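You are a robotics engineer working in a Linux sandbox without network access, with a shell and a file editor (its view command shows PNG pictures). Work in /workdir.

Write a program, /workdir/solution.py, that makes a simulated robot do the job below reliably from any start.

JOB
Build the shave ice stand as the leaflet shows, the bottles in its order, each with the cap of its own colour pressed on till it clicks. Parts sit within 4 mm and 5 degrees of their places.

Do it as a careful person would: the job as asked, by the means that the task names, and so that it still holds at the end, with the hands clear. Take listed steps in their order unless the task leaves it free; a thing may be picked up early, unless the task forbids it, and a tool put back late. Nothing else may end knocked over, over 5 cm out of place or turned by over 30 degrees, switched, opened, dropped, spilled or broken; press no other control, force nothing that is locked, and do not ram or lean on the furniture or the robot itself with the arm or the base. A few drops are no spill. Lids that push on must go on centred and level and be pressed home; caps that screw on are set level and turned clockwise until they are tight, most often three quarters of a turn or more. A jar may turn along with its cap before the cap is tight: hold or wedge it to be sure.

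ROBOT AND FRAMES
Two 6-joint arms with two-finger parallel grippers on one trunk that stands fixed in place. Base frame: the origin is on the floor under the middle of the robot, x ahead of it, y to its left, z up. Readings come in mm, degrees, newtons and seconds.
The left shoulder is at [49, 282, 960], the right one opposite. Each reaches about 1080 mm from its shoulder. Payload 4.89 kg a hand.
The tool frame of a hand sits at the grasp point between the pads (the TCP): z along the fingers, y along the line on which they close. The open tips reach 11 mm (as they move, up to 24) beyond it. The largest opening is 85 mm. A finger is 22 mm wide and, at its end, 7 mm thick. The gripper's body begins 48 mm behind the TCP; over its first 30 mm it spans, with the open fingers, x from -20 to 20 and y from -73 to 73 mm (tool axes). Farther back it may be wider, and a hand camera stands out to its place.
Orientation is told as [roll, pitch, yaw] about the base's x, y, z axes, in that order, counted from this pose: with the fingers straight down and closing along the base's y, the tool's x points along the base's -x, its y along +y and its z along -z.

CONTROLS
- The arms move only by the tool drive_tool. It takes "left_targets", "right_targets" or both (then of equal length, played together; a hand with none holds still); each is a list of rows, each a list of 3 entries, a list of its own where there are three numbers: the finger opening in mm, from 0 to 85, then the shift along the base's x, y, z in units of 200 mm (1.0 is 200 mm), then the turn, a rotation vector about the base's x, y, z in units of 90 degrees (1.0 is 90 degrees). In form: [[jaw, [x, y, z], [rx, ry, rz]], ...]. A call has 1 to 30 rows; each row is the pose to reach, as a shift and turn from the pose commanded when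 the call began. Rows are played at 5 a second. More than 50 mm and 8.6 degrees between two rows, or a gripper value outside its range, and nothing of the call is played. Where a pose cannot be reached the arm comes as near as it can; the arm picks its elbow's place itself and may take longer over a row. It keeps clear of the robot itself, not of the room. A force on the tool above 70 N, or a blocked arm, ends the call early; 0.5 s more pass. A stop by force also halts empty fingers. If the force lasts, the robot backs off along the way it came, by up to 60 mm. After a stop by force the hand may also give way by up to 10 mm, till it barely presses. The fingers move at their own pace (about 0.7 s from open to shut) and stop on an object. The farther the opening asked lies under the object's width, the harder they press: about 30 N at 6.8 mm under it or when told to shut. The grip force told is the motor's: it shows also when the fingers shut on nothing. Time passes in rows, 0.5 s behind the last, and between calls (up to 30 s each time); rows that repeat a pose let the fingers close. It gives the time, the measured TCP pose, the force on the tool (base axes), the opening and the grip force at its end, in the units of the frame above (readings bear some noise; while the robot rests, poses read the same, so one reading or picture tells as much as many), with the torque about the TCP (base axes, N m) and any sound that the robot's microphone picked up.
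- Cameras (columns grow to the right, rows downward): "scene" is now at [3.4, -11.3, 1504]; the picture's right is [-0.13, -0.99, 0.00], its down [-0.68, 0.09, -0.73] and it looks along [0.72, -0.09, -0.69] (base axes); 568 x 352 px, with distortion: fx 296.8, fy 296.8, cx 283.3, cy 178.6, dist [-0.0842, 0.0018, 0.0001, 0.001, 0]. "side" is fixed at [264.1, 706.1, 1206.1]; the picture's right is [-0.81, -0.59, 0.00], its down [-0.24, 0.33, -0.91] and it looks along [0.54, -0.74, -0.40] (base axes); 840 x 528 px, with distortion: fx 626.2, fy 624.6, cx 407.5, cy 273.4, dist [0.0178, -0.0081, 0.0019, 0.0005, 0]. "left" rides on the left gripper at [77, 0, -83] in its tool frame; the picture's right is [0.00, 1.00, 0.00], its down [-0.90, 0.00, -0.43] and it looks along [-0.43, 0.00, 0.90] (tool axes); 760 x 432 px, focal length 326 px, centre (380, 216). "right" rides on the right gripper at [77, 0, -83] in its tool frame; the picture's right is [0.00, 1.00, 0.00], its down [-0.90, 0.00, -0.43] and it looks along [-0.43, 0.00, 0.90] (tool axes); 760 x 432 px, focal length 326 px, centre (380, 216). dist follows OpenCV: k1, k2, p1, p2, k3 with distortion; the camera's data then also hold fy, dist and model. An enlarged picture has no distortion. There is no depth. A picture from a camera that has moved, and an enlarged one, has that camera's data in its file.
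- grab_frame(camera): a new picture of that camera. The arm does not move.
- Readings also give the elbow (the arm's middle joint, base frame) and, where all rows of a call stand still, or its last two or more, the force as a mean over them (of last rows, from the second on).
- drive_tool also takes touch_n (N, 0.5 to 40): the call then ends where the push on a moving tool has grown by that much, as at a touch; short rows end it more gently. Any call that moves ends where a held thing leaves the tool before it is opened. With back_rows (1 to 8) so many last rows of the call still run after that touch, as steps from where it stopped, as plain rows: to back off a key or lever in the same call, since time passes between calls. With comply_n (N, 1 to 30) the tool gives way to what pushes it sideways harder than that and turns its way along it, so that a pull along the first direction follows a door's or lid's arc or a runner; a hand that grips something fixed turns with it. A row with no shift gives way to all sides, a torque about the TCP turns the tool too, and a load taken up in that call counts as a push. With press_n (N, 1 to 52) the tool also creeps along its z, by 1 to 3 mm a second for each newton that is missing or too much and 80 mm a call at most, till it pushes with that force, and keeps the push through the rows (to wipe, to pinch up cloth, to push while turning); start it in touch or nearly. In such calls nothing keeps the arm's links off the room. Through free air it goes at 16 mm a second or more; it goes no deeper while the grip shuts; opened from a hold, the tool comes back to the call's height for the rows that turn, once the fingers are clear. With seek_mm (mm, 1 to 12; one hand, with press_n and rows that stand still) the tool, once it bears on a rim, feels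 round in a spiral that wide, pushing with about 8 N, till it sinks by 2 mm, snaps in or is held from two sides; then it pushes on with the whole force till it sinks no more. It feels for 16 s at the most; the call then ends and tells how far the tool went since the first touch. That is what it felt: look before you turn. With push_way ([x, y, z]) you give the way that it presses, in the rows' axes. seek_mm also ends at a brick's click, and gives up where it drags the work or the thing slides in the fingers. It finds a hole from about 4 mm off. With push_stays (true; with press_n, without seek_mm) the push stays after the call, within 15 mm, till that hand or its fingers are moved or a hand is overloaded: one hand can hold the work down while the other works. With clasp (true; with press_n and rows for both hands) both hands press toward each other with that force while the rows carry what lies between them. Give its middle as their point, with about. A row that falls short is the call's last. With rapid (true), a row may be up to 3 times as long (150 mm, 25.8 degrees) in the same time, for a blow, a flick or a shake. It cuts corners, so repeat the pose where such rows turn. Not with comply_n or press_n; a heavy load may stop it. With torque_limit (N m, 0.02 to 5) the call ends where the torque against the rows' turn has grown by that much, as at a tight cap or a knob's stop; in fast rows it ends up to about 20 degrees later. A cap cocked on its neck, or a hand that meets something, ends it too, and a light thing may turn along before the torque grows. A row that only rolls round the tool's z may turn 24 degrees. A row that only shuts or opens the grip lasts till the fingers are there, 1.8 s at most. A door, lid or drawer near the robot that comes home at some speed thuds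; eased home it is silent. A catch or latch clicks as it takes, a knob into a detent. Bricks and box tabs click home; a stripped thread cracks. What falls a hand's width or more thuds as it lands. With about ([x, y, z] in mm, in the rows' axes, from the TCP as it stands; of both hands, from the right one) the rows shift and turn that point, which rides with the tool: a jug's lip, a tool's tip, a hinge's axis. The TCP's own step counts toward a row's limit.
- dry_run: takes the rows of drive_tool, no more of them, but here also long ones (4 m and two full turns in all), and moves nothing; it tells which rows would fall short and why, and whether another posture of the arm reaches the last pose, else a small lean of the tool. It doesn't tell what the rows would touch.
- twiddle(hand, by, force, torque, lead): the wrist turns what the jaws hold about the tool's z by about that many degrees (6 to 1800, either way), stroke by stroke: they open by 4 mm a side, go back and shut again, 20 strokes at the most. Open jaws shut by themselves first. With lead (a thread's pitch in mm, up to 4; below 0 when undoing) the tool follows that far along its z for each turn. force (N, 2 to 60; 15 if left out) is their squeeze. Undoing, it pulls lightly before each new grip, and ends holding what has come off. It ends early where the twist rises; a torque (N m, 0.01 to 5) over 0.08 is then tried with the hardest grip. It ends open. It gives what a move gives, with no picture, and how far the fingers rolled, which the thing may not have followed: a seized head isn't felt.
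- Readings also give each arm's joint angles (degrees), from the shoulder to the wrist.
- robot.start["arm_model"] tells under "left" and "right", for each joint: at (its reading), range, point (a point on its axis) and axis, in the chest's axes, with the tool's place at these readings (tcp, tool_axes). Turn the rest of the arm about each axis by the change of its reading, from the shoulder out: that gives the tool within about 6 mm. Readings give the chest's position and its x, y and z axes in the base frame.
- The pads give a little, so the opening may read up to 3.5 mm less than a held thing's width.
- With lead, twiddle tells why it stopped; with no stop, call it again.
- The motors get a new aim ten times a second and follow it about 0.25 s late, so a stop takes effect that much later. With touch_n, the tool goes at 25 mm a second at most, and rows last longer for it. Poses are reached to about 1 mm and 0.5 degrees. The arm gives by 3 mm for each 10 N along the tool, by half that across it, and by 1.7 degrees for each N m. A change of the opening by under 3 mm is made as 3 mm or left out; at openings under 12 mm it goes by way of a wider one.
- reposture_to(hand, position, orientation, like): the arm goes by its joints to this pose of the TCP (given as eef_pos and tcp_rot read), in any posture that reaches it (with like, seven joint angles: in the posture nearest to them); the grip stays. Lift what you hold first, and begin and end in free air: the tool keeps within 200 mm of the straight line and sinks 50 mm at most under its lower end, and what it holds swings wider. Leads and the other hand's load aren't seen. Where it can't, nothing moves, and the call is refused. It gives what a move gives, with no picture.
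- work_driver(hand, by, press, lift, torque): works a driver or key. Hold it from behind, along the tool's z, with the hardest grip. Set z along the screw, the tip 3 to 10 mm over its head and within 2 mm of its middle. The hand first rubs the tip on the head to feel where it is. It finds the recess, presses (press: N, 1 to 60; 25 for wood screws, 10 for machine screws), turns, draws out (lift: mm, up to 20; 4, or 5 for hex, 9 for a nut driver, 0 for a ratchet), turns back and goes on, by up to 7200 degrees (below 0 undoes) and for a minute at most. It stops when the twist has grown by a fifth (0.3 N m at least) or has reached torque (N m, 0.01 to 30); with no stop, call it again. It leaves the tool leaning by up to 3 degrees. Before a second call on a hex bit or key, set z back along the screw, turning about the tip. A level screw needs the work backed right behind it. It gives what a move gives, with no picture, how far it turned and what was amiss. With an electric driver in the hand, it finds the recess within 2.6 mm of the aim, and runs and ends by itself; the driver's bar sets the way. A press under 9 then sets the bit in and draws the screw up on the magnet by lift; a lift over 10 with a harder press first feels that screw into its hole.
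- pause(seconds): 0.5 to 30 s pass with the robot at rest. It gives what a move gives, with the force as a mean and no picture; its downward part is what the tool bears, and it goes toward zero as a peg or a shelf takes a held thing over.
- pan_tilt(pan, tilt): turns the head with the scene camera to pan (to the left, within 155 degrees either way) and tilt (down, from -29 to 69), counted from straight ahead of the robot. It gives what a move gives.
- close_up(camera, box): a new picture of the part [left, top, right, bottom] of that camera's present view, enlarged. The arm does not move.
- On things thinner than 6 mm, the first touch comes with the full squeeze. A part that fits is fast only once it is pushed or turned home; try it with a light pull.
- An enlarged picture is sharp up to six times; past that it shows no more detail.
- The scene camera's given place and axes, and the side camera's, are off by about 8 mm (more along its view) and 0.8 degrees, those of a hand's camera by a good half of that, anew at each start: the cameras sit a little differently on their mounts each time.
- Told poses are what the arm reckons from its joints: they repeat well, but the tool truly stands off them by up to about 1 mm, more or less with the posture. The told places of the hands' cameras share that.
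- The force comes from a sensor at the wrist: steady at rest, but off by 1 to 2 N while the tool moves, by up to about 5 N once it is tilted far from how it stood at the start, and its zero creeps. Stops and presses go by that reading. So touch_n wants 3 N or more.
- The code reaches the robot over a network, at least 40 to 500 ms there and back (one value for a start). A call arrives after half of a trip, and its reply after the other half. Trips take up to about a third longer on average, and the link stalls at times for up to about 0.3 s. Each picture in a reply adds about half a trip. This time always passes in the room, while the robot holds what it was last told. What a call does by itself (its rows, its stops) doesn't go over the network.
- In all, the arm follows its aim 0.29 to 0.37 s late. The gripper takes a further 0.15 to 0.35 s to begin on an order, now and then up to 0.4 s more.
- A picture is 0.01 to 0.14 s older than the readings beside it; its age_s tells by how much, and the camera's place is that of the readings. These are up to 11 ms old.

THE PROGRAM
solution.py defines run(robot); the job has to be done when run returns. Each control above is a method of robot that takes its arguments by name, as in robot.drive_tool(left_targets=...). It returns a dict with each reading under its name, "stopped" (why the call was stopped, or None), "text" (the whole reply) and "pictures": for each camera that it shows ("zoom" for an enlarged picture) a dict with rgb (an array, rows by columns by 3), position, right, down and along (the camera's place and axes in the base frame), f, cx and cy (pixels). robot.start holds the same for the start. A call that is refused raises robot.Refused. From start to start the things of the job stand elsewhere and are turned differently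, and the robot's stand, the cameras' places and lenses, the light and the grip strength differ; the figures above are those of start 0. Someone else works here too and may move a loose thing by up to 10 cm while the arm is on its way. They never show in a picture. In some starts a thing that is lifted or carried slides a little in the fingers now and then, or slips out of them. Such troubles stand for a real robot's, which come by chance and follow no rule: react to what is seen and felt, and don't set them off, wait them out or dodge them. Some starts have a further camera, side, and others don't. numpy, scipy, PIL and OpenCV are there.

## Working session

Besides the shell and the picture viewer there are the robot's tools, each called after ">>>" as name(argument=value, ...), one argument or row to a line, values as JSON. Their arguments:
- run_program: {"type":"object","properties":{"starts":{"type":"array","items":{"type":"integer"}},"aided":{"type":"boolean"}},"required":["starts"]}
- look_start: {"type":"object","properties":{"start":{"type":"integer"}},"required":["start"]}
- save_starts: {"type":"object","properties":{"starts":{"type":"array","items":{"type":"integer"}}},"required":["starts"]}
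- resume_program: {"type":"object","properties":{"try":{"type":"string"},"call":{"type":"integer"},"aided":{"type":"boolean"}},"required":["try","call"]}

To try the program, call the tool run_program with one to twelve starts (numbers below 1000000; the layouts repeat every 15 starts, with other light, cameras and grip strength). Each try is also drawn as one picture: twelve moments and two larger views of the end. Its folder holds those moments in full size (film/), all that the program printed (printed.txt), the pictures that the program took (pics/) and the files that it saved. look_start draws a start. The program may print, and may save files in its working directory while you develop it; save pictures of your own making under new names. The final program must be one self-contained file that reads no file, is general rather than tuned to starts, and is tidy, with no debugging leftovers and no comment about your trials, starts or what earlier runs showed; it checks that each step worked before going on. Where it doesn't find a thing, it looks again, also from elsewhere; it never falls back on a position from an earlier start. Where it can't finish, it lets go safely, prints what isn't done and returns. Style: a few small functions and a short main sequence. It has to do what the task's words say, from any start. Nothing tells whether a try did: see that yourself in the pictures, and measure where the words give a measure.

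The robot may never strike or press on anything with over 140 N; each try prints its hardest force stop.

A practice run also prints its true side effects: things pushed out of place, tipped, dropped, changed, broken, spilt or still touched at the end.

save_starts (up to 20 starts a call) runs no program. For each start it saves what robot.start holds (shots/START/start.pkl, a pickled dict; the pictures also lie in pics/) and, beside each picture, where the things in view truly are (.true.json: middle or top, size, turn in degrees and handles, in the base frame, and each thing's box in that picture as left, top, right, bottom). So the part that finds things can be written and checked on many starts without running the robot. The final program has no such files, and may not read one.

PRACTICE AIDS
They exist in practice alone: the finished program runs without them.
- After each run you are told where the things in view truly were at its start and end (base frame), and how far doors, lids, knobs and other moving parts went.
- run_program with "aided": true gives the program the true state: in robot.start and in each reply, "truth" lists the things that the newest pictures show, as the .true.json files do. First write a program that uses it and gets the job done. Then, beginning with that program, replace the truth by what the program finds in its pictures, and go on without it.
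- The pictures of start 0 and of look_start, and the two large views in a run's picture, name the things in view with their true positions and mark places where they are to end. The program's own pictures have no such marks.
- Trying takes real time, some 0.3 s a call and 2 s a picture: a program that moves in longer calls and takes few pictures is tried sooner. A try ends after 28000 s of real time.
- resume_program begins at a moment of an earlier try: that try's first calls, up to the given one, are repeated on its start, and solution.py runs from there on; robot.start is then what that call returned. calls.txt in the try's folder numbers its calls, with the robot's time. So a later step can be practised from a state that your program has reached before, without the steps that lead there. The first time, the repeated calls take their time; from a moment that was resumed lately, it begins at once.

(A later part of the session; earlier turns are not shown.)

```bash
cd /workdir && ls && ls runs | tail -15 && cat build.sh && wc -l src/*.py && grep -n "sign" runs/023_start201/printed.txt | head -40
```

```text
S.pkl
S2.pkl
S3.pkl
__pycache__
brief.sh
build.sh
chk.py
dims.py
e1.py
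ed.py
exp1.py
exp2.py
geo0.py
kin.py
lib.py
m2.py
m3.py
metro.py
mkresume.py
mont.py
pics
runs
see.py
shots
showlog.py
solution.py
src
src_v1
src_v3
src_v4
src_v5
start0
t1.py
t10.py
t11.py
t12.py
t13.py
t14.py
t15.py
t16.py
t17.py
t18.py
t19.py
t2.py
t20.py
t21.py
t22.py
t23.py
t24.py
t25.py
t26.py
t27.py
t28.py
t3.py
t4.py
t5.py
t6.py
t7.py
t8.py
t9.py
truth.py
v
022_start108
022_start113
022_start93
023_start200
023_start201
023_start202
023_start203
023_start204
023_start205
023_start206
023_start207
023_start208
023_start209
023_start210
023_start211
#!/bin/bash
cd /workdir
if [ "$1" = final ]; then cat src/[a-x]_*.py | grep -v '#DEV' > solution.py; else cat src/[a-y]_*.py > solution.py; fi
python -m py_compile solution.py && wc -l solution.py
  207 src/a_geometry.py
  107 src/b_parts.py
  107 src/c_arm.py
  431 src/d_vision.py
  315 src/e_plan.py
   91 src/f_robot.py
  226 src/g_world.py
  272 src/h_job.py
  100 src/y_dev.py
 1856 total
1:brown sign: it slipped out of the fingers
```

```bash
cd /workdir && cat src/h_job.py
```

```text
# ---------------------------------------------------------------- picking and placing

NOZZLE_GAP, CAP_SHOULDER = 16.0, 16.9
MOST_MOVES = 90


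def confirm(job, part, pictures):
    """Fits a loose part to a close picture, or finds it there anew. Returns whether it was where it was thought."""
    sure, pose = refined(job, part, pictures, ON_A_SURFACE)
    pose = nearest_spin(part.kind, pose, part.pose)
    note("confirm", round(sure, 2), np.r_[difference(part.pose, pose)].round(1))  #DEV
    if sure < SURE:
        rival = find(part, pictures, job.known(part))
        note("  rival", round(rival[0], 2))  #DEV
        if rival[0] > max(SURE, sure + 0.1):
            sure, pose = rival
    stayed = sure > DOUBTFUL and norm(np.r_[difference(part.pose, pose)] * [1, 1, 1, 0.6, 0.6, 0.6]) < 6
    part.pose = pose if sure > DOUBTFUL else None
    return stayed


def anything_gone(job, pictures, but):
    """Whether a part near the camera is plainly not where it was."""
    for part in job.known(but):
        if part.kind not in (LEAFLET, BLOCK) and norm(part.middle - pictures[0].eye) < 420:
            tints = skin_tints(part, pictures, job.known())
            if len(tints) > 20 and tints.mean() < 0.08 and edge_share([part], pictures, job.known()) < 0.5:
                note("gone?", part, len(tints), tints.mean())  #DEV
                return True
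    return False


def hover(job, part, move):
    """Brings the open hand near the part for a close look. Returns the tool pose that grips it, if the plan still holds."""
    arm, planned = job.arms[move.hand], part.pose
    arm.jaw = move.grip.opening
    travel(job, arm, shift(move.approach) @ move.pick)
    pictures = [arm.look()]
    stayed = confirm(job, part, pictures)
    job.shaken = part.pose is None or anything_gone(job, pictures, part)
    show(pictures[0], job.known())  #DEV
    return part.pose @ inv(planned) @ move.pick if stayed and not job.shaken else None


def pick_up(job, part, move, tool):
    arm, grip = job.arms[move.hand], move.grip
    arm.glide(shift(move.approach) @ tool, tool, step=8, touch_n=6)
    if norm(arm.pose[:3, 3] - tool[:3, 3]) > 3.5:
        arm.glide(shift(move.approach) @ arm.pose)
        raise Setback("the hand met something")
    arm.set_jaw(12 if grip.cost >= LOOSE else grip.width - 8)
    if arm.empty or arm.read("width") > grip.width + 4:
        arm.let_go(grip.opening, move.approach)
        raise Setback("the grip missed")
    off_aim = np.r_[difference(np.eye(4), inv(arm.pose) @ tool)] * [1, 0, 1, 0, 1, 0]
    arm.held, part.pose = part.at(twist(off_aim) @ inv(grip.pose)), None
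    rises = shift(np.outer([28, 45, 70], Z)) @ tool
    free = clearance(move.hand, inverse(move.hand, rises), grip.width, job.known(), arm.held) > 1.5
    arm.glide(rises[free.argmax()], step=10)


def measure_in_hand(job, arm, pictures):
    """Sees how the part now lies in the fingers; it may have slid down or turned between the pads."""
    tool, best = arm.pose, (0.25, arm.held.pose)
    was = arm.held.pose  #DEV
    snug, loose = doubt((3, 0.5, 0.3), (0.3, 4, 0.3), tool @ turn(Y, -38)), doubt((6, 0.5, 6), (0.3, 8, 0.3), tool)
    for k, (tilt, drop) in enumerate([(0, 0), *itertools.product((0, -12, 12, -25, 25), (0, 8, 16))]):
        carried = arm.held.at(shift(-drop * Z) @ tool @ turn(Y, tilt) @ arm.held.pose)
        fit({carried: loose if k else snug}, pictures, job.known(), (6, 4, 2, 1, 0.7))
        share = edge_share([carried], pictures, job.known()) - 0.07 * (k > 0)
        best = max(best, (share, inv(tool) @ carried.pose), key=lambda match: match[0])
        if best[0] > 0.86:
            break
    arm.held.pose = nearest_spin(arm.held.kind, best[1], arm.held.pose)
    note("in hand", k, round(best[0], 2), np.r_[difference(was, arm.held.pose)].round(1))  #DEV
    show(pictures[0], job.known() + [arm.held.at(tool @ arm.held.pose)])  #DEV


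def aim(job, part, move):
    """The tool pose that puts the held part where the move is to end, from one picture of both."""
    arm = job.arms[move.hand]
    if move.grip.cost >= LOOSE:
        return move.place
    pictures = [arm.look()]
    if not (part.kind is SIGN and move.is_seat):
        measure_in_hand(job, arm, pictures)
    carried = arm.held.at(arm.pose @ arm.held.pose)
    goal = nearest_spin(part.kind, move.goal, carried.pose)
    if move.is_seat:
        was = part.host.pose  #DEV
        share = track_stand(job, pictures, job.known() + [carried])
        note("host", round(share, 2), np.r_[difference(was, part.host.pose)].round(1))  #DEV
        if share < DOUBTFUL:
            raise Setback("the stand is not where it was")
        goal = seat_of(part, carried.pose)
    show(pictures[0], job.known() + [carried])  #DEV
    tool = goal @ inv(arm.held.pose)
    postures = inverse(arm.hand, line(arm.pose, tool, 6), slack=4)
    if clearance(arm.hand, postures, move.grip.width + 2, job.known()).min() < -2:
        raise Setback("it has slid too far in the fingers")
    return tool


def lower(arm, tool, entry):
    """Lowers the held part till it touches. Returns how far short of the tool pose that was."""
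    if arm.above(tool) > entry + 4:
        arm.glide(shift(Z * max(arm.above(tool), entry + 10)) @ tool, shift(Z * (entry + 5)) @ tool)
    if arm.above(tool) < 12 or not arm.glide(shift(Z * max(entry - 10, 0)) @ tool, step=2, touch_n=5):
        arm.glide(shift(-3 * Z) @ tool, step=3, touch_n=5)
    note("short by", (arm.pose[:3, 3] - tool[:3, 3]).round(1))  #DEV
    return arm.above(tool)


def insert(job, part, move):
    """Puts the held part into its seat. Where it catches on a rim, it feels for the way in."""
    arm, entry, enough = job.arms[move.hand], ENTRY[part.kind], 5 if part.kind in (BOTTLE, CAP, CUP) else 2.5
    for _ in range(3):
        if part.kind is SIGN:    # lower down, the bottles hide its foot
            measure_in_hand(job, arm, [arm.look()])
            arm.glide(shift(Z * (entry + 20)) @ move.goal @ inv(arm.held.pose), step=10)
        tool = aim(job, part, move)
        tool = spoil(tool, part)  #DEV
        if lower(arm, tool, entry) < enough:
            return
        if part.kind is not CUP:
            arm.press(12, seek_mm=4)
            note("felt", (arm.pose[:3, 3] - tool[:3, 3]).round(1))  #DEV
            if 2.5 < arm.above(tool) < entry - 4:
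                arm.glide(shift(-Z * (arm.above(tool) + 3)) @ arm.pose, step=3, touch_n=8)
        if arm.clicked or arm.above(aim(job, part, move)) < enough:
            return
        arm.glide(shift(Z * (standoff(part.kind, True) - arm.above(tool))) @ arm.pose, step=8)
    raise Setback("it doesn't go in")


def check_seated(job, arm, part):
    """Whether a part that the hand has just left sits in its seat, with nothing amiss around it."""
    pictures = [arm.look()]
    track_stand(job, pictures, job.known())
    sure, pose = refined(job, part, pictures, UNSEATED_DOUBT)
    note("after", round(sure, 2), (moved(pose, part.kind.middle) - moved(seat_of(part, pose), part.kind.middle)).round(1), difference(seat_of(part, pose), pose)[1].round(1), "clicked" * arm.clicked)  #DEV
    show(pictures[0], job.known())  #DEV
    return sure > DOUBTFUL and sits(part, pose, within=4) and not anything_gone(job, pictures, part)


def put_down(job, part, move):
    arm = job.arms[move.hand]
    travel(job, arm, shift(Z * standoff(part.kind, move.is_seat)) @ move.place)
    if move.is_seat:
        insert(job, part, move)
    else:
        lower(arm, aim(job, part, move), 0)
    pose = arm.pose @ arm.held.pose
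    arm.let_go(move.grip.opening, move.retreat)
    if move.is_seat:
        part.pose, part.done = part.host.pose @ part.seat, arm.clicked or part.kind is not CAP
        job.shaken = not check_seated(job, arm, part)
    else:
        part.pose, pictures = nearest_spin(part.kind, move.goal, pose), [arm.look()]
        confirm(job, part, pictures)
        job.shaken = part.pose is None
        show(pictures[0], job.known())  #DEV


def press_home(job, cap, move):
    """Presses a cap that sits on its bottle, with the fingers on either side of its nozzle, till it clicks."""
    arm = job.arms[move.hand]
    ends = moved(move.place, np.array([(x, 0, fingertips(NOZZLE_GAP)) for x in (-11, 11)]))
    contact = ends[0] + (ends[1] - ends[0]) * np.clip(0.5 + (ends[0, 2] - ends[1, 2]), 0, 1)
    tool = shift(moved(cap.host.pose @ cap.seat, Z * CAP_SHOULDER) - contact) @ move.place
    arm.jaw = NOZZLE_GAP
    travel(job, arm, shift(35 * Z) @ tool)
    lower(arm, tool, 0)
    for force in (30, 52):
        if not arm.clicked:
            arm.press(force)
    cap.presses += 1
    cap.done = arm.clicked or cap.presses > 2
    arm.let_go(move.grip.opening, move.retreat)
    if not arm.clicked:
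        raise Setback("no click was heard")
    job.shaken = not check_seated(job, arm, cap)


def free_hand(job, part, move):
    """After a setback, puts what the hand still holds back where it came from, and draws the hand back."""
    arm = job.arms[move.hand]
    with suppress(Setback):
        if arm.held:
            arm.glide(shift(20 * Z) @ arm.pose, step=10)
            travel(job, arm, shift(30 * Z) @ move.pick)
    with suppress(Setback):
        if arm.held:
            arm.glide(shift(Z * (TABLE - arm.pose[2, 3])) @ arm.pose, step=2, touch_n=4)
    with suppress(Setback):
        if arm.jaw < move.grip.opening:
            left, arm.held = part.at(arm.pose @ (arm.held.pose if arm.held else inv(move.grip.pose))), None
            arm.let_go(move.grip.opening, way_out(arm, move.grip.opening, job.known(part) + [left]))


# ---------------------------------------------------------------- the job

def choose(job, parts):
    """The nearest of the parts that can be moved on, with its move; else a thing that is in the way of one."""
    parts = sorted((part for part in parts if part.pose is not None), key=lambda part: 0 if sits(part, part.pose) else part.middle[0])
    for part in parts:
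        move = next_move(part, job.ground, job.known(part))
        if move:
            return part, move
    for part in parts:
        others = [other for other in job.loose() if other is not part]
        wanted = next_move(part, job.ground, [thing for thing in job.known(part) if thing not in others])
        for other in in_the_way(part, wanted, others) if wanted else ():
            move = next_move(other, job.ground, job.known(other), shun=part.middle)
            if move and norm(other.at(move.goal).middle - part.middle) > norm(other.middle - part.middle) + 20:
                return other, move
    return None, None


def carry_out(job, part, move):
    note("==", part, move.hand, move.grip.width, round(move.grip.cost, 1), "seat" if move.is_seat else "stop", angle_between(move.pick[:3, 2], -Z).round(), angle_between(move.place[:3, 2], -Z).round())  #DEV
    job.arms[move.hand].clicked = False
    try:
        if part.kind is CAP and sits(part, part.pose, within=5):
            press_home(job, part, move)
        elif (tool := hover(job, part, move)) is not None:
            pick_up(job, part, move, tool)
            put_down(job, part, move)
        else:
            distrust(part, move)
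            note("!! moved")  #DEV
    except Setback as setback:
        print(f"{part}: {setback}")
        note("!!", setback)  #DEV
        job.shaken = True
        distrust(part, move)
        free_hand(job, part, move)


def build(job):
    """Works through the leaflet's steps, and ends once a look at the whole table shows nothing left to do."""
    just_looked, idle = True, 0
    for _ in range(MOST_MOVES):
        snapshot(job)  #DEV
        waiting = next((parts for step in job.steps if (parts := [part for part in step if not part.done])), [])
        part, move = (None, None) if job.shaken else choose(job, waiting)
        if move:
            carry_out(job, part, move)
            just_looked, idle = False, 0
        elif just_looked and (not waiting or idle > 1):
            return
        else:
            with suppress(Setback):
                review(job)
            job.shaken, just_looked, idle = False, True, idle + 1


def run(robot):
    job = Job(robot)
    for _ in range(3):
        if resume(job): break  #DEV
        with suppress(Setback):
            survey(job)
            break
    if job.ground is not None:
        build(job)
    with suppress(Setback):
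        park(job)
    missing = [str(part) for part in job.parts if not part.done]
    print("Not done: " + ", ".join(missing) if missing else "The stand is built.")
```

```bash
cd /workdir && cat src/b_parts.py src/f_robot.py && cat see.py brief.sh && ls runs/023_start201 && grep -n "sign" runs/023_start201/notes.txt | head
```

```text
# ---------------------------------------------------------------- the parts
# A part's origin is the middle of its underside; x runs to the right and y to the back of the stand.

PLATE_TOP, LOW_STEP, HIGH_STEP, RAIL_THICKNESS, NECK_TOP, CAP_DEPTH = 16.5, 19.7, 44.7, 10.0, 110.3, 11.3
SOCKET_X, SOCKET_Y, PEG_Y, SIGN_Y = 160.0, -15.0, 37.1, 74.2
BOTTLE_PITCH, BOTTLE_HOLE, CUP_PITCH, CUP_HOLE = 57.0, 20.2, 90.0, 21.7


class Kind(Shape):
    """A sort of part. Its first few solids bear its colour; it repeats so many times about its upright axis.

    It usually lies in one of its rests, and after a fall also in one of its falls.
    """

    def __init__(self, name, solids, painted=None, spins=1, rests=(np.eye(4),), falls=()):
        super().__init__(solids)
        self.name, self.spins, self.paint = name, spins, Shape(solids[:painted])
        self.rests, self.falls = ([self.resting(pose) for pose in poses] for poses in (rests, falls))
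        self.skin = self.paint.surface(min(self.paint.radius / 10, 9))[:400]
        self.cloud = np.vstack([self.surface(max(self.radius / 14, 7)), self.corners[::2]])

    def resting(self, pose):
        return pose if pose[2, 2] > 0.99 else shift(-Z * moved(pose, self.corners)[:, 2].min()) @ pose

    def coloured(self, pose):
        """Points that show the colour. White tells from the grey table only on faces that look up."""
        return self.skin[self.distance(self.skin + 2 * pose[2, :3]) > 1.5] if self is BLOCK else self.skin[:200]


def socket(outer, inner, at, top):
    return Prism([oblong(*outer, at), oblong(*inner, at)], PLATE_TOP, top)


def peg(y, z):
    return Lathe([(0, z), (4, z), (4, z + 12), (2.2, z + 14), (0, z + 14)], (0, y))


def rail(name, holes, pitch, radius):
    rings = [oval(radius, radius, ((k - holes // 2) * pitch, 0), count=48) for k in range(holes)]
    rings += [oval(4.5, 4.5, (x, 0)) for x in (-SOCKET_X, SOCKET_X)]
    return Kind(name, [Prism([oblong(348, 54)] + rings, 0, RAIL_THICKNESS)], spins=2)


BASE = Kind("base", [Prism([oblong(360, 189.5)], 3.6, 15.8), socket((69, 35.2), (61.4, 27.4), (0, SIGN_Y), 24.2)]
            + [socket((28.4, 146.5), (19.4, 137.4), (x, SOCKET_Y), 22.5) for x in (-SOCKET_X, SOCKET_X)])
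BLOCK = Kind("end block", [Prism([[(-68, 0), (68, 0), (68, HIGH_STEP), (2, HIGH_STEP), (2, LOW_STEP), (-68, LOW_STEP)]],
                                 -9, 9, (1, 2, 0)), peg(PEG_Y, HIGH_STEP), peg(-PEG_Y, LOW_STEP)],
             painted=1, falls=turn(Y, [-90, 90]))
BOTTLE_RAIL = rail("five-hole rail", 5, BOTTLE_PITCH, BOTTLE_HOLE)
CUP_RAIL = rail("three-hole rail", 3, CUP_PITCH, CUP_HOLE)
BOTTLE = Kind("bottle", [Lathe([(0, 0), (18.8, 0), (19, 80.8), (9.5, 97.6), (9.5, NECK_TOP), (7, NECK_TOP), (7, 80), (0, 80)])],
              spins=24, falls=turn(X, [90]))
CAP = Kind("cap", [Lathe([(0, CAP_DEPTH), (9.9, CAP_DEPTH), (9.9, 0), (12.9, 0), (12.8, 16.9), (5.6, 16.9), (2.1, 40), (0, 40)])],
           spins=24, rests=turn(X, [114, 0, 97]))
CUP = Kind("cup", [Lathe([(0, 0), (14.9, 0), (22.8, 41), (28.8, 58.7), (27.9, 58.7), (20.5, 41), (13.6, 2), (0, 2)])],
           spins=24, falls=turn(X, [77, 180]))
SIGN = Kind("sign", [Prism([oblong(60, 25.6)], 0, 19.3), Prism([oblong(11.8, 7.3)], 19.3, 144),
                     Prism([oval(65, 21, (0, 165), 1.24, 48)], -3.7, 3.7, (0, 2, 1))],
            painted=2, spins=2, falls=turn(X, [93]))
LEAFLET_DOTS = np.array([[134.5 + 19.3 * k, -1, 51] for k in range(-2, 3)])
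LEAFLET = Kind("leaflet", [Prism(rings, -0.5, 1, (0, 2, 1)) for rings in (
    [oblong(121.5, 64, (134.3, 44))], [oblong(117, 18.5, (134.3, 51))] + [oval(6.5, 6.5, dot[::2]) for dot in LEAFLET_DOTS],
    [oval(9.5, 9.5, (134.5 + 30.4 * k, 26.5)) for k in (-1, 0, 1)], [oblong(134, 262, (0, 138))], [oblong(401, 89, (0, 137.5))])]
    + [Prism([oblong(420, 300, (0, 150))], 0, 4, (0, 2, 1)), Prism([[(0, 0), (3, -5), (150, 80), (147, 85)]], -210, 210, (1, 2, 0))],
    painted=1, rests=turn(X, [-30]))
FLAVOURS = ["red", "orange", "yellow", "green", "blue"]


@dataclass(eq=False)
class Part:
    """One thing on the table. Its seat is given in the frame of its host, the part that takes it."""
    kind: Shape
    colour: str = ""
    pose: np.ndarray = None
    host: "Part" = None
    seat: np.ndarray = None
    done: bool = False
    presses: int = 0
    distrust: np.ndarray = 0.0    # a cost for each hand and grip, from moves that failed

    def __str__(self):
        return f"{self.colour} {self.kind.name}"

    @property
    def middle(self):
        return moved(self.pose, self.kind.middle)

    @property
    def pivot(self):
        return shift(self.middle)

    @property
    def carriers(self):
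        """The part itself and all that it sits in."""
        return [self] + (self.host.carriers if self.done else [])

    def at(self, pose):
        return Part(self.kind, self.colour, pose)

    def distance(self, points):
        return self.kind.distance(moved(inv(self.pose), points))

    def hides(self, points, eye):
        back = inv(self.pose)
        return self.kind.hides(moved(back, points), moved(back, eye))


# ---------------------------------------------------------------- driving an arm

def tool_pose(hand, place, heading=0, tilt=0, spin=0):
    """A pose given for the left hand, mirrored if it is for the right."""
    side = SIDE[hand]
    return shift(np.multiply(place, (1, side, 1))) @ turn(Z, side * heading) @ turn(Y, -tilt) @ turn(Z, side * spin) @ FINGERS_DOWN


class Arm:
    def __init__(self, robot, hand):
        self.robot, self.hand, self.reading = robot, hand, robot.start
        self.jaw, self.camera, self.clicked = 85.0, Camera(), False
        self.held = None    # the part in the hand, with its pose in the tool frame

    def read(self, name):
        return self.reading[f"{self.hand}_{name}"]

    @property
    def pose(self):
        rotation = Rotation.from_euler("xyz", self.read("tcp_rot"), degrees=True)
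        return shift(self.read("eef_pos")) @ turn(rotation.as_rotvec(degrees=True)) @ FINGERS_DOWN

    @property
    def empty(self):
        return self.read("width") < self.jaw + 1 and self.read("grasp_force") < 3

    def above(self, tool):
        return self.pose[2, 3] - tool[2, 3]

    def look(self):
        data = self.robot.grab_frame(camera=self.hand)["pictures"][self.hand]
        keep(data, self)  #DEV
        return Picture(data, self.camera, self.pose, self.read("width"))

    def play(self, poses, **options):
        """Drives through the poses. Returns whether a touch that was asked for ended the move."""
        start = self.pose
        for rows in np.array_split(poses, len(poses) // 29 + 1):
            targets = [[float(self.jaw), (offset / 200).tolist(), (rotation / 90).tolist()]
                       for offset, rotation in (difference(start, pose) for pose in rows)]
            try:
                self.reading, start = self.robot.drive_tool(**{f"{self.hand}_targets": targets}, **options), rows[-1]
            except self.robot.Refused as refusal:
                raise Setback(f"a move was refused: {refusal}")
            trace(self, options)  #DEV
            self.clicked |= bool(re.search(r"heard:.*(snap|click)", self.reading["text"]))
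            stopped = self.reading["stopped"] or ""
            if "left the tool" in stopped:
                self.reading = self.robot.pause(seconds=0.5)
                trace(self, options)  #DEV
            if self.held and self.empty:
                self.held = None
                raise Setback("it slipped out of the fingers")
            if stopped:
                if not options or re.search("blocked|left the tool", stopped):
                    raise Setback(stopped)
                return True
        return False

    def glide(self, *targets, step=25.0, **options):
        """Goes straight to each target in turn."""
        poses = [self.pose]
        for target in targets:
            offset, rotation = difference(poses[-1], target)
            poses += list(line(poses[-1], target, int(max(norm(offset) / step, norm(rotation) / 5)) + 1))
        return self.play(poses[1:] + poses[-1:], **options)

    def swing(self, postures):
        """Follows a route of postures, starting and ending gently."""
        joints = np.vstack([np.linspace(a, b, 80) for a, b in zip(postures, postures[1:])])
        poses = forward(self.hand, joints)[0]
        turns = Rotation.from_matrix(poses[1:, :3, :3] @ poses[:-1, :3, :3].transpose(0, 2, 1)).magnitude()
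        effort = np.r_[0, np.cumsum(np.maximum(norm(np.diff(poses[:, :3, 3], axis=0), axis=1) / 40, np.degrees(turns) / 7.5))]
        count = int(effort[-1] * (1.2 if self.held else 1)) + 4
        speeds = np.minimum(np.minimum(np.arange(1, count + 1), np.arange(count, 0, -1)), 3)
        marks = np.r_[np.cumsum(speeds) / speeds.sum(), 1] * effort[-1]
        self.play(forward(self.hand, np.transpose([np.interp(marks, effort, column) for column in joints.T]))[0])

    def set_jaw(self, opening):
        self.jaw = float(np.clip(opening, 0, 85))
        self.play([self.pose])

    def press(self, force, **options):
        self.play([self.pose] * 14, press_n=force, push_way=[0, 0, -1], **options)

    def let_go(self, opening, retreat):
        self.held = None
        self.set_jaw(opening)
        self.glide(shift(retreat * 0.1) @ self.pose, shift(retreat) @ self.pose, step=15)
from lib import *
# see.py cols scale run:n ...
ims=[];lab=[]
for a in sys.argv[3:]:
    if ':' in a: run,a=a.split(':')
    raw=a.endswith('r');pic,parts=shot(run,int(a.rstrip('r')));im=np.uint8(pic.rgb).copy()
    for part in [] if raw else parts:
        for q in pic.project(pic.outline(part,parts)[0]):cv2.circle(im,tuple(np.int32(q*16)),12,(255,0,255) if part.colour not in('pink','red') else (0,255,0),-1,cv2.LINE_AA,4)
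    ims.append(im);lab.append(f'{run[4:]} {a}')
sheet(ims,lab,'v/a.png',int(sys.argv[1]),float(sys.argv[2]))
#!/bin/bash
# brief.sh run [pattern from]
awk "/${2:-.}/{f=1} f" runs/$1/notes.txt | grep -v -E '^   [0-9]|^  check|^votes|^cameras' | sed 's/^   pic /#/' | awk '/^==/{printf "\n"} /^  search/&&!g{next} /^==/{g=1} {printf "%s | ", $0}' | sed -E 's/ +/ /g; s/-?0\.( |\])/0\1/g; s/array//g; s/\[ /[/g; s/ \]/]/g' | cut -c1-${3:-600}; echo
calls.txt
film
film.png
look004.pkl
look006.pkl
look008.pkl
look010.pkl
look012.pkl
look016.pkl
look018.pkl
look020.pkl
look022.pkl
look024.pkl
look027.pkl
look032.pkl
look038.pkl
look040.pkl
look045.pkl
look051.pkl
look053.pkl
look058.pkl
look064.pkl
look066.pkl
look071.pkl
look077.pkl
look080.pkl
look085.pkl
look091.pkl
look095.pkl
look100.pkl
look106.pkl
look109.pkl
look114.pkl
look119.pkl
look122.pkl
look124.pkl
look129.pkl
look135.pkl
look137.pkl
look142.pkl
look148.pkl
look150.pkl
look155.pkl
look161.pkl
look170.pkl
look173.pkl
look179.pkl
look185.pkl
look192.pkl
look194.pkl
look199.pkl
look205.pkl
look214.pkl
look217.pkl
look222.pkl
look228.pkl
look237.pkl
look240.pkl
look245.pkl
look250.pkl
look253.pkl
look258.pkl
look264.pkl
look271.pkl
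look273.pkl
look278.pkl
look284.pkl
look286.pkl
look291.pkl
look297.pkl
look299.pkl
look304.pkl
look309.pkl
look311.pkl
look316.pkl
look322.pkl
look324.pkl
look329.pkl
look331.pkl
look337.pkl
look340.pkl
look342.pkl
look344.pkl
look346.pkl
look348.pkl
look352.pkl
look354.pkl
look356.pkl
look358.pkl
look360.pkl
look363.pkl
look373.pkl
look375.pkl
look377.pkl
look379.pkl
look381.pkl
look385.pkl
look387.pkl
look389.pkl
look391.pkl
look393.pkl
look396.pkl
look401.pkl
look406.pkl
look408.pkl
look413.pkl
look415.pkl
look421.pkl
look424.pkl
look426.pkl
look428.pkl
look430.pkl
look432.pkl
look436.pkl
look438.pkl
look440.pkl
look442.pkl
look444.pkl
notes.txt
pics
printed.txt
solution.py
state024.pkl
state038.pkl
state051.pkl
state064.pkl
state077.pkl
state091.pkl
state106.pkl
state122.pkl
state135.pkl
state148.pkl
state161.pkl
state170.pkl
state185.pkl
state192.pkl
state205.pkl
state214.pkl
state228.pkl
state237.pkl
state250.pkl
state264.pkl
state271.pkl
state284.pkl
state297.pkl
state309.pkl
state322.pkl
state337.pkl
state360.pkl
state370.pkl
state393.pkl
state406.pkl
state421.pkl
state444.pkl
world004.pkl
world006.pkl
world008.pkl
world010.pkl
world012.pkl
world016.pkl
world018.pkl
world020.pkl
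world022.pkl
world024.pkl
world027.pkl
world032.pkl
world038.pkl
world040.pkl
world045.pkl
world051.pkl
world053.pkl
world058.pkl
world064.pkl
world066.pkl
world071.pkl
world077.pkl
world080.pkl
world085.pkl
world091.pkl
world095.pkl
world100.pkl
world106.pkl
world109.pkl
world114.pkl
world119.pkl
world122.pkl
world124.pkl
world129.pkl
world135.pkl
world137.pkl
world142.pkl
world148.pkl
world150.pkl
world155.pkl
world161.pkl
world170.pkl
world173.pkl
world179.pkl
world185.pkl
world192.pkl
world194.pkl
world199.pkl
world205.pkl
world214.pkl
world217.pkl
world222.pkl
world228.pkl
world237.pkl
world240.pkl
world245.pkl
world250.pkl
world253.pkl
world258.pkl
world264.pkl
world271.pkl
world273.pkl
world278.pkl
world284.pkl
world286.pkl
world291.pkl
world297.pkl
world299.pkl
world304.pkl
world309.pkl
world311.pkl
world316.pkl
world322.pkl
world324.pkl
world329.pkl
world331.pkl
world337.pkl
world340.pkl
world342.pkl
world344.pkl
world346.pkl
world348.pkl
world352.pkl
world354.pkl
world356.pkl
world358.pkl
world360.pkl
world363.pkl
world373.pkl
world375.pkl
world377.pkl
world379.pkl
world381.pkl
world385.pkl
world387.pkl
world389.pkl
world391.pkl
world393.pkl
world396.pkl
world401.pkl
world406.pkl
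world408.pkl
world413.pkl
world415.pkl
world421.pkl
world424.pkl
world426.pkl
world428.pkl
world430.pkl
world432.pkl
world436.pkl
world438.pkl
world440.pkl
world442.pkl
world444.pkl
20:  search brown sign 0.95 (array([ 966., -388.,  833.]), array([-0., -0.,  1.])) False
457:== brown sign right 11.8 0.0 stop 40.0 40.0
495:== brown sign right 11.8 0.5 seat 50.0 50.0
530:  check brown sign 0.16 [ 1.1  0.4 -1.8] [-2.1  0.9 -1.9] True
539:  search brown sign 0.88 (array([1013., -117.,  793.]), array([ 1. , -0.2,  0.2])) False
550:== brown sign right 11.8 0.0 stop 15.0 90.0
585:  search brown sign 0.94 (array([ 753., -539.,  749.]), array([ 0.8, -0.6, -0.1])) False
596:== brown sign right 11.8 1.5 stop 33.0 60.0
615:== brown sign right 11.8 0.5 seat 50.0 50.0
650:  check brown sign 0.9 [-0.1 -0.1  0.1] [-0.  -0.2 -0. ] True
```

```bash
cd /workdir && cat src/e_plan.py
```

```text
# ---------------------------------------------------------------- grips

PLAY = 12.0     # the fingers open this much wider than the part
HOVER = 95.0    # they start and end their straight way this far from it
LOOSE = 6.0     # from this cost on, a grip lets the part turn and is good only for bringing it nearer
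DEAD_END = 30.0     # the cost of a stopover from which no way to the seat is known
ENTRY = {BLOCK: 7.5, BOTTLE_RAIL: 14.6, CUP_RAIL: 14.6, BOTTLE: 54, CAP: CAP_DEPTH, CUP: 29, SIGN: 10}


def standoff(kind, is_seat):
    """How high above its place a carried part stops to be looked at."""
    return 22 + is_seat * (ENTRY[kind] + 33 * (kind is SIGN))


def slanted_cap_pinch(angle):
    """A level pinch of a lying cap that is not square to it."""
    axis = CAP.rests[0][:3, :3].T @ turn(Z, angle)[:3, 0]
    spans = (CAP.corners - 9 * Z) @ axis
    return 9 * Z + axis * (spans.max() + spans.min()) / 2, axis, round(np.ptp(spans)), LOOSE + abs(angle) / 15, (8, 5, 2)


def rail_pinches(pitch, radius):
    """Across a rail or, where its edges are hemmed in, with the fingers in two of its holes."""
    web = round(pitch - 2 * np.sqrt(radius ** 2 - 11 ** 2), 1)
    return ([((x, 0, 5), Y, 54, abs(x) / 30, (3, 0.5, -2)) for x in (-60, -30, 0, 30, 60)]
            + [((x * pitch, 0, 5), X, web, 4, (3, 0.5)) for x in (-0.5, 0.5)])


PINCHES = {  # a point between the pads, the closing axis, the width, the cost, how far the tips pass the point, any limit of slant
    BLOCK: [((0, 17, 32), X, 18, 0, (14, 7)), ((0, 35, 35), Y, 66, 1.5, (9, 4)), ((0, 17, 22), Z, 44.7, 3, (6, 2))]
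    + [((0, -14, 10), Z, 19.7, 4, (6, 2))] + [((x, 35, 35), Y, 66, 3, (4,)) for x in (-5, 5)],
    BOTTLE_RAIL: rail_pinches(BOTTLE_PITCH, BOTTLE_HOLE),
    CUP_RAIL: rail_pinches(CUP_PITCH, CUP_HOLE),
    BOTTLE: [((0, 0, 73), X, 38, 0, (11,)), ((0, 0, 105), X, 19, 0.8, (6,)), ((0, 0, 40), X, 38, 2, (11, 5))],
    CAP: [((0, 0, 9), X, 26, 0, (7, 4)), ((0, 0, 34), X, 10, 4, (14, 8, 2), 40)]
    + [slanted_cap_pinch(angle) for angle in (-80, -60, -40, -20, 20, 40, 60, 80)],
    CUP: [((0, 0, 57), X, 57.5, 0, (18, 13, 8)), ((0, 0, 22), X, 39, 4, (6,))],
    SIGN: [((0, 0, z), axis, width, cost, (19, 14, 9, 4)) for z in (70, 105, 124) for axis, width, cost in ((X, 11.8, 0), (Y, 7.3, 2))]
    + [((0, 0, 40), X, 11.8, 3, (9, 4)), ((0, 0, 10), X, 60, 4, (6, 1)), ((0, 0, 10), Y, 25.6, 4, (6, 1)), ((0, 0, 168), Y, 7.4, 5, (4,))]}


@dataclass(eq=False)
class Grip:
    pose: np.ndarray    # the tool in the part's frame
    width: float
    cost: float

    @property
    def opening(self):
        return min(self.width + PLAY, 85)


@lru_cache(maxsize=None)
def grips(kind):
    """All ways to hold a kind of part in which the open hand is clear of it."""
    found = []
    for point, axis, width, cost, depths, *limit in PINCHES[kind]:
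        down = unit(np.cross(axis, np.cross(axis, Z + X / 1000)))
        angles = range(0, 1 + min([180 if kind.spins > 2 and cost < LOOSE else 350] + limit), 10)
        for angle, side, depth, aside in itertools.product(angles, (1, -1), depths, (0, -4, 4) if kind is CAP else (0,)):
            y, z = side * axis, turn(axis, angle)[:3, :3] @ down
            pose = frame(np.cross(y, z), y, z, point) @ shift((aside, 0, depth - fingertips(width)))
            grip = Grip(pose, width, cost + (depths[0] - depth) / 10 + abs(aside) / 5)
            balls = hand_balls(round(grip.opening))
            if np.all(kind.distance(moved(grip.pose, balls[:, :3])) > balls[:, 3] + 1):
                found.append(grip)
    return found


def spins(kind):
    return turn(Z, np.arange(kind.spins) * 360 / kind.spins)


def nearest_spin(kind, goal, pose):
    """The goal, turned about its upright as the part's symmetry allows, so that it is nearest to the pose."""
    relative, period = goal[:3, :3].T @ pose[:3, :3], 360 / kind.spins if kind.spins <= 2 else 0.01
    angle = np.degrees(np.arctan2(relative[1, 0] - relative[0, 1], relative[0, 0] + relative[1, 1]))
    return goal @ turn(Z, period * round(angle / period))


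# ---------------------------------------------------------------- keeping clear

def gaps(centres, radii, obstacles, most=30.0):
    """The least gap of each set of balls to the table and the obstacles."""
    gap = np.minimum(centres[..., 2] - TABLE - radii + 1, most)
    radii = np.broadcast_to(radii, gap.shape)
    for part in obstacles:
        box = moved(part.pose, part.kind.corners)
        near = centres[..., 2] - radii < box[:, 2].max() + most
        near[near] = (abs(centres[near] - (box.max(0) + box.min(0)) / 2) - radii[near, None] < np.ptp(box, axis=0) / 2 + most).all(1)
        gap[near] = np.minimum(gap[near], part.distance(centres[near]) - radii[near])
    return gap.min(-1)


def clearance(hand, joints, jaw, obstacles, held=None):
    """The least gap in each posture, with a margin that grows with the size of a link; below 0 if out of reach."""
    result, reached = np.full(len(joints), -3.0), np.isfinite(joints[:, 0])
    if reached.any():
        load = np.zeros((0, 4)) if held is None else level(moved(held.pose, held.kind.cloud), 0)
        centres, radii = robot_balls(hand, joints[reached], jaw, load)
        lens = moved(forward(hand, joints[reached])[0], np.array([[82, 0, -95]]))
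        own = (norm(centres[:, :27] - lens, axis=-1) - radii[:27] - 25).min(1)
        result[reached] = np.where(own > 0, gaps(centres, radii * 1.12, obstacles), -3)
    return result


def line(start, end, count):
    offset, rotation = difference(start, end)
    return np.array([stepped(start, offset * share, rotation * share) for share in np.linspace(0, 1, count + 1)[1:]])


def ways_back(hand, tool):
    """Directions in which a hand may leave a pose: up, back along its fingers, or towards its shoulder."""
    home = unit((shoulder(hand) - tool[:3, 3]) * (1, 1, 0))
    return unit(np.array([Z - tool[:3, 2], Z, -tool[:3, 2], Z + home / 2, Z / 2 + home]))


def way_in(hand, tool, jaw, obstacles, lengths):
    """The offset from which the open hand comes straight to this pose, or None."""
    for length, way in itertools.product(lengths, ways_back(hand, tool)[:3]):
        if clearance(hand, inverse(hand, line(tool, shift(way * length) @ tool, 10)), jaw, obstacles).min() > 1.5:
            return way * length
    return None


def waypoints(hand, ends, low):
    """Postures by which a way between two others may lead. Low ones stay well behind the table's edge."""
    poses = forward(hand, np.linspace(*ends, 5))[0]
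    drawn = lambda pose, rise, back: shift(Z * rise - unit(pose[:3, 3] - shoulder(hand)) * (1, 1, 0) * back) @ pose
    found = [drawn(pose, *step) for pose in poses[::4] for step in ((35, 0), (80, 0), (140, 0), (60, 70), (140, 90), (220, 120))]
    for pose, rise, back in itertools.product(poses, range(5, 190, 25), (0, 60, 130)) if low else ():
        if back == 0 or pose[0, 3] - back > 680:
            found.append(drawn(pose, poses[::4, 2, 3].min() + rise - pose[2, 3], back))
    high = [np.r_[posture[0], 15, 85, 115, 90, roll] for posture in ends for roll in ends[:, 5]]
    return np.vstack([inverse(hand, np.array(found)), high])


def route(hand, start, end, jaw, obstacles, held, low=False, margin=20.0):
    """Postures between which the arm can swing clear of everything, from one tool pose to another."""
    ends = np.array([inverse(hand, pose, slack=6) for pose in (start, end)])
    if np.isnan(ends).any():
        return None
    nodes = np.vstack([ends, waypoints(hand, ends, low)])
    room = clearance(hand, nodes, jaw, obstacles, held)
    usable = (room > 0.6 * margin) | (np.arange(len(nodes)) < 2)
    nodes, room = nodes[usable], room[usable]
    heights = (forward(hand, nodes)[0][:, 2, 3] - TABLE) * low
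    lengths = norm((nodes[:, None] - nodes) * [1.5, 1.5, 1, 0.5, 0.5, 0.2], axis=-1) + 4
    dearness = 1 + ((heights[:, None] + heights) / 300) ** 2
    checked = set()
    while True:
        before = dijkstra(lengths * dearness, indices=0, return_predecessors=True)[1]
        if before[1] < 0:
            return route(hand, start, end, jaw, obstacles, held, low, margin / 2) if margin > 6 else None
        path = [1]
        while path[0]:
            path.insert(0, before[path[0]])
        for a, b in zip(path, path[1:]):
            if (a, b) not in checked:
                checked.add((a, b))
                shares = np.linspace(0, 1, int(lengths[a, b] / 1.5) + 4)
                needed = np.minimum(margin, np.minimum(room[a] + shares * 40, room[b] + (1 - shares) * 40) - 1)
                if np.any(clearance(hand, nodes[a] + np.outer(shares, nodes[b] - nodes[a]), jaw, obstacles, held) < needed):
                    lengths[a, b] = 0
                    break
        else:
            return nodes[path]


# ---------------------------------------------------------------- choosing a move

@dataclass(eq=False)
class Station:
    """A pose of a part, with the best tool pose and its cost for each hand and each grip."""
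    pose: np.ndarray
    tools: np.ndarray
    costs: np.ndarray
    is_seat: bool = False


def effort(hand, tools, opening, rise, obstacles):
    """How awkward the tool poses are; infinite where the hand has no room or can't rise from there."""
    joints = inverse(hand, tools) + 0 * inverse(hand, shift(Z * rise) @ tools)
    sunk = shift(Z * (fingertips(opening - PLAY) - fingertips(opening)))
    gap = clearance(hand, inverse(hand, tools @ sunk) + 0 * joints, opening, obstacles)
    slant = (angle_between(tools[:, :3, 2], -Z) / 55) ** 2 + 3 * tools[:, 2, 1] ** 2
    return np.where(gap > 1.8, slant + (18 / joints[:, 2]) ** 2 + (joints[:, 5] / 190) ** 4 + 2 / np.maximum(gap, 1), np.inf)


def station(kind, pose, obstacles, is_seat=False):
    choices = grips(kind)
    loose = np.array([grip.cost >= LOOSE for grip in choices])
    tools = pose @ spins(kind)[:, None] @ np.array([grip.pose for grip in choices])
    tools[:, loose] = nearest_spin(kind, pose, heading_of(pose) @ kind.rests[0]) @ np.array([grip.pose for grip in choices])[loose]
    allowed = (tools[..., 2, 2] < 0.05) & (~loose | (np.arange(kind.spins) == 0)[:, None] & (abs(pose[2, 2]) < 0.9))
    openings, costs = np.array([grip.opening for grip in choices]), np.full((2,) + allowed.shape, np.inf)
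    for (h, hand), opening in itertools.product(enumerate(SIDE), set(openings)):
        some = allowed & (openings == opening)
        costs[h][some] = effort(hand, tools[some], opening, standoff(kind, is_seat) + 3, obstacles)
    return Station(pose, tools[costs.argmin(1), np.arange(len(choices))], costs.min(1), is_seat)


def heading_of(pose):
    """The turn about the vertical that gives a lying part its direction."""
    return turn(Z, np.degrees(np.arctan2(pose[0, 2], -pose[1, 2])))


@dataclass(eq=False)
class Move:
    """One pick and place: the tool poses at both ends and the offsets from which the open hand comes to them."""
    hand: str
    grip: Grip
    pick: np.ndarray
    place: np.ndarray
    approach: np.ndarray
    retreat: np.ndarray
    is_seat: bool
    cost: float

    @property
    def goal(self):
        return self.place @ inv(self.grip.pose)


def best_move(kind, start, end, obstacles, cramped=False):
    """The cheapest move between two stations for which all the ways are free, or None."""
    choices = grips(kind)
    costs = start.costs + end.costs + [grip.cost for grip in choices]
    for h, g in np.transpose(np.unravel_index(np.argsort(costs, axis=None)[:12], costs.shape)):
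        hand, grip, pick, place = list(SIDE)[h], choices[g], start.tools[h, g], end.tools[h, g]
        if not np.isfinite(costs[h, g]):
            break
        ways = [way_in(hand, tool, grip.opening, obstacles + [Part(kind, pose=at.pose)], lengths)
                for tool, at, lengths in ((pick, start, (HOVER, 60, 35)[:3 if cramped else 1]), (place, end, (HOVER,)))]
        lifted = [shift(Z * rise) @ tool for tool, rise in ((pick, 25), (place, standoff(kind, end.is_seat)))]
        if all(way is not None for way in ways) and route(hand, *lifted, grip.width, obstacles, Part(kind, pose=inv(grip.pose))) is not None:
            return Move(hand, grip, pick, place, *ways, end.is_seat, costs[h, g])
    return None


def free_spots(kind, ground, obstacles, shun=None):
    """The roomiest place on either side of the known ground, within easy reach; none near the one to shun."""
    grid = np.array([(x, y, TABLE + 8) for x in range(500, 1000, 15) for y in range(-700, 700, 15)], float)
    grid = grid[[cv2.pointPolygonTest(ground, tuple(point[:2]), True) > 25 for point in grid]]
    room = np.min([part.distance(grid) for part in obstacles], axis=0)
    room -= norm(kind.corners[:, :2], axis=1).max()
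    merit = np.minimum(room, 60) - abs(grid[:, 0] - 720) / 6 - 1000 * (room < 12)
    if shun is not None:
        merit -= np.maximum(300 - norm(grid - shun, axis=1), 0)
    picks = [np.argmax(merit - abs(grid[:, 1] - y) / 5) for y in (-350, 0, 300)]
    return [grid[k] * (1, 1, 0) + Z * TABLE for k in sorted(set(picks)) if room[k] >= 12]


def stopovers(kind, rests, ground, obstacles, shun=None):
    """Stations on the table where a part can be put down to be taken anew."""
    for spot, rest in itertools.product(free_spots(kind, ground, obstacles, shun), rests):
        for angle in range(0, 360 // (kind.spins if abs(rest[2, 2]) > 0.99 else 1), 30):
            yield station(kind, shift(spot) @ turn(Z, angle) @ rest, obstacles)


def leg(kind, start, end):
    """The least cost of a move between two stations; infinite if no grip suits both."""
    costs = start.costs + end.costs + [grip.cost for grip in grips(kind)]
    return costs.min() + norm(start.pose[:3, 3] - end.pose[:3, 3]) / 300


def move_by_stopover(part, here, goals, ground, obstacles, shun):
    """The best move to a stopover that leads on to one of the goals or, failing that, offers more grips than here."""
    kind, ease = part.kind, lambda stop: np.isfinite(stop.costs).mean()
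    as_it_lies = shift(3 * Z) @ kind.resting(shift(-part.pose[:3, 3]) @ part.pose)
    for rests in (kind.rests[:2], kind.falls[:1], [as_it_lies]):
        onward = {stop: min([leg(kind, stop, goal) + rest for goal, rest in goals.items()] + [DEAD_END + 5 / (1 + ease(stop))])
                  for stop in stopovers(kind, rests, ground, obstacles, shun)}
        stops = [stop for stop in onward if onward[stop] < DEAD_END or not goals or ease(stop) > 1.2 * ease(here)]
        stops.sort(key=lambda stop: leg(kind, here, stop) + onward[stop])
        for cramped, stop in itertools.product((False, True), stops[:6]):
            move = best_move(kind, here, stop, obstacles, cramped)
            if move:
                return move
        goals = goals | {stop: rest for stop, rest in onward.items() if rest < DEAD_END}
    return None


def next_move(part, ground, obstacles, shun=None):
    """The move to the part's seat; where no grip suits both ends, to a stopover. None if it is hemmed in.

    With a place to shun, the part is only taken away from there.
    """
    here = station(part.kind, part.pose, obstacles)
    here.costs += part.distrust
    if not np.isfinite(here.costs).any():
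        return None
    if shun is not None:
        return move_by_stopover(part, here, {}, ground, obstacles, shun)
    seat = station(part.kind, part.host.pose @ part.seat, obstacles, is_seat=True)
    if not np.isfinite(seat.costs).any() or any(clash(part.at(seat.pose), other) for other in obstacles if not other.done):
        return None
    return best_move(part.kind, here, seat, obstacles) or move_by_stopover(part, here, {seat: 0}, ground, obstacles, None)


def distrust(part, move):
    """Makes the grip of a move that failed, and those like it, dearer for this part."""
    axes = np.array([grip.pose[:3, :3] for grip in grips(part.kind)])
    likeness = np.exp(-np.sum((axes - move.grip.pose[:3, :3]) ** 2, axis=(1, 2)) / 0.3)
    part.distrust = part.distrust + np.outer([1.5 if hand == move.hand else 0.75 for hand in SIDE], likeness)


def in_the_way(part, move, things):
    """Those of the things that lie where a move is to end, or that the open hand would meet at either end."""
    tools = np.vstack([line(shift(way) @ tool, tool, 8) for tool, way in ((move.pick, move.approach), (move.place, move.retreat))])
    postures = inverse(move.hand, tools[:16 if move.is_seat else 8])
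    room = lambda obstacles: clearance(move.hand, postures, move.grip.opening, obstacles)
    return [thing for thing in things if np.any(room([thing]) < np.minimum(room([]), 4)) or clash(part.at(move.goal), thing)]
```

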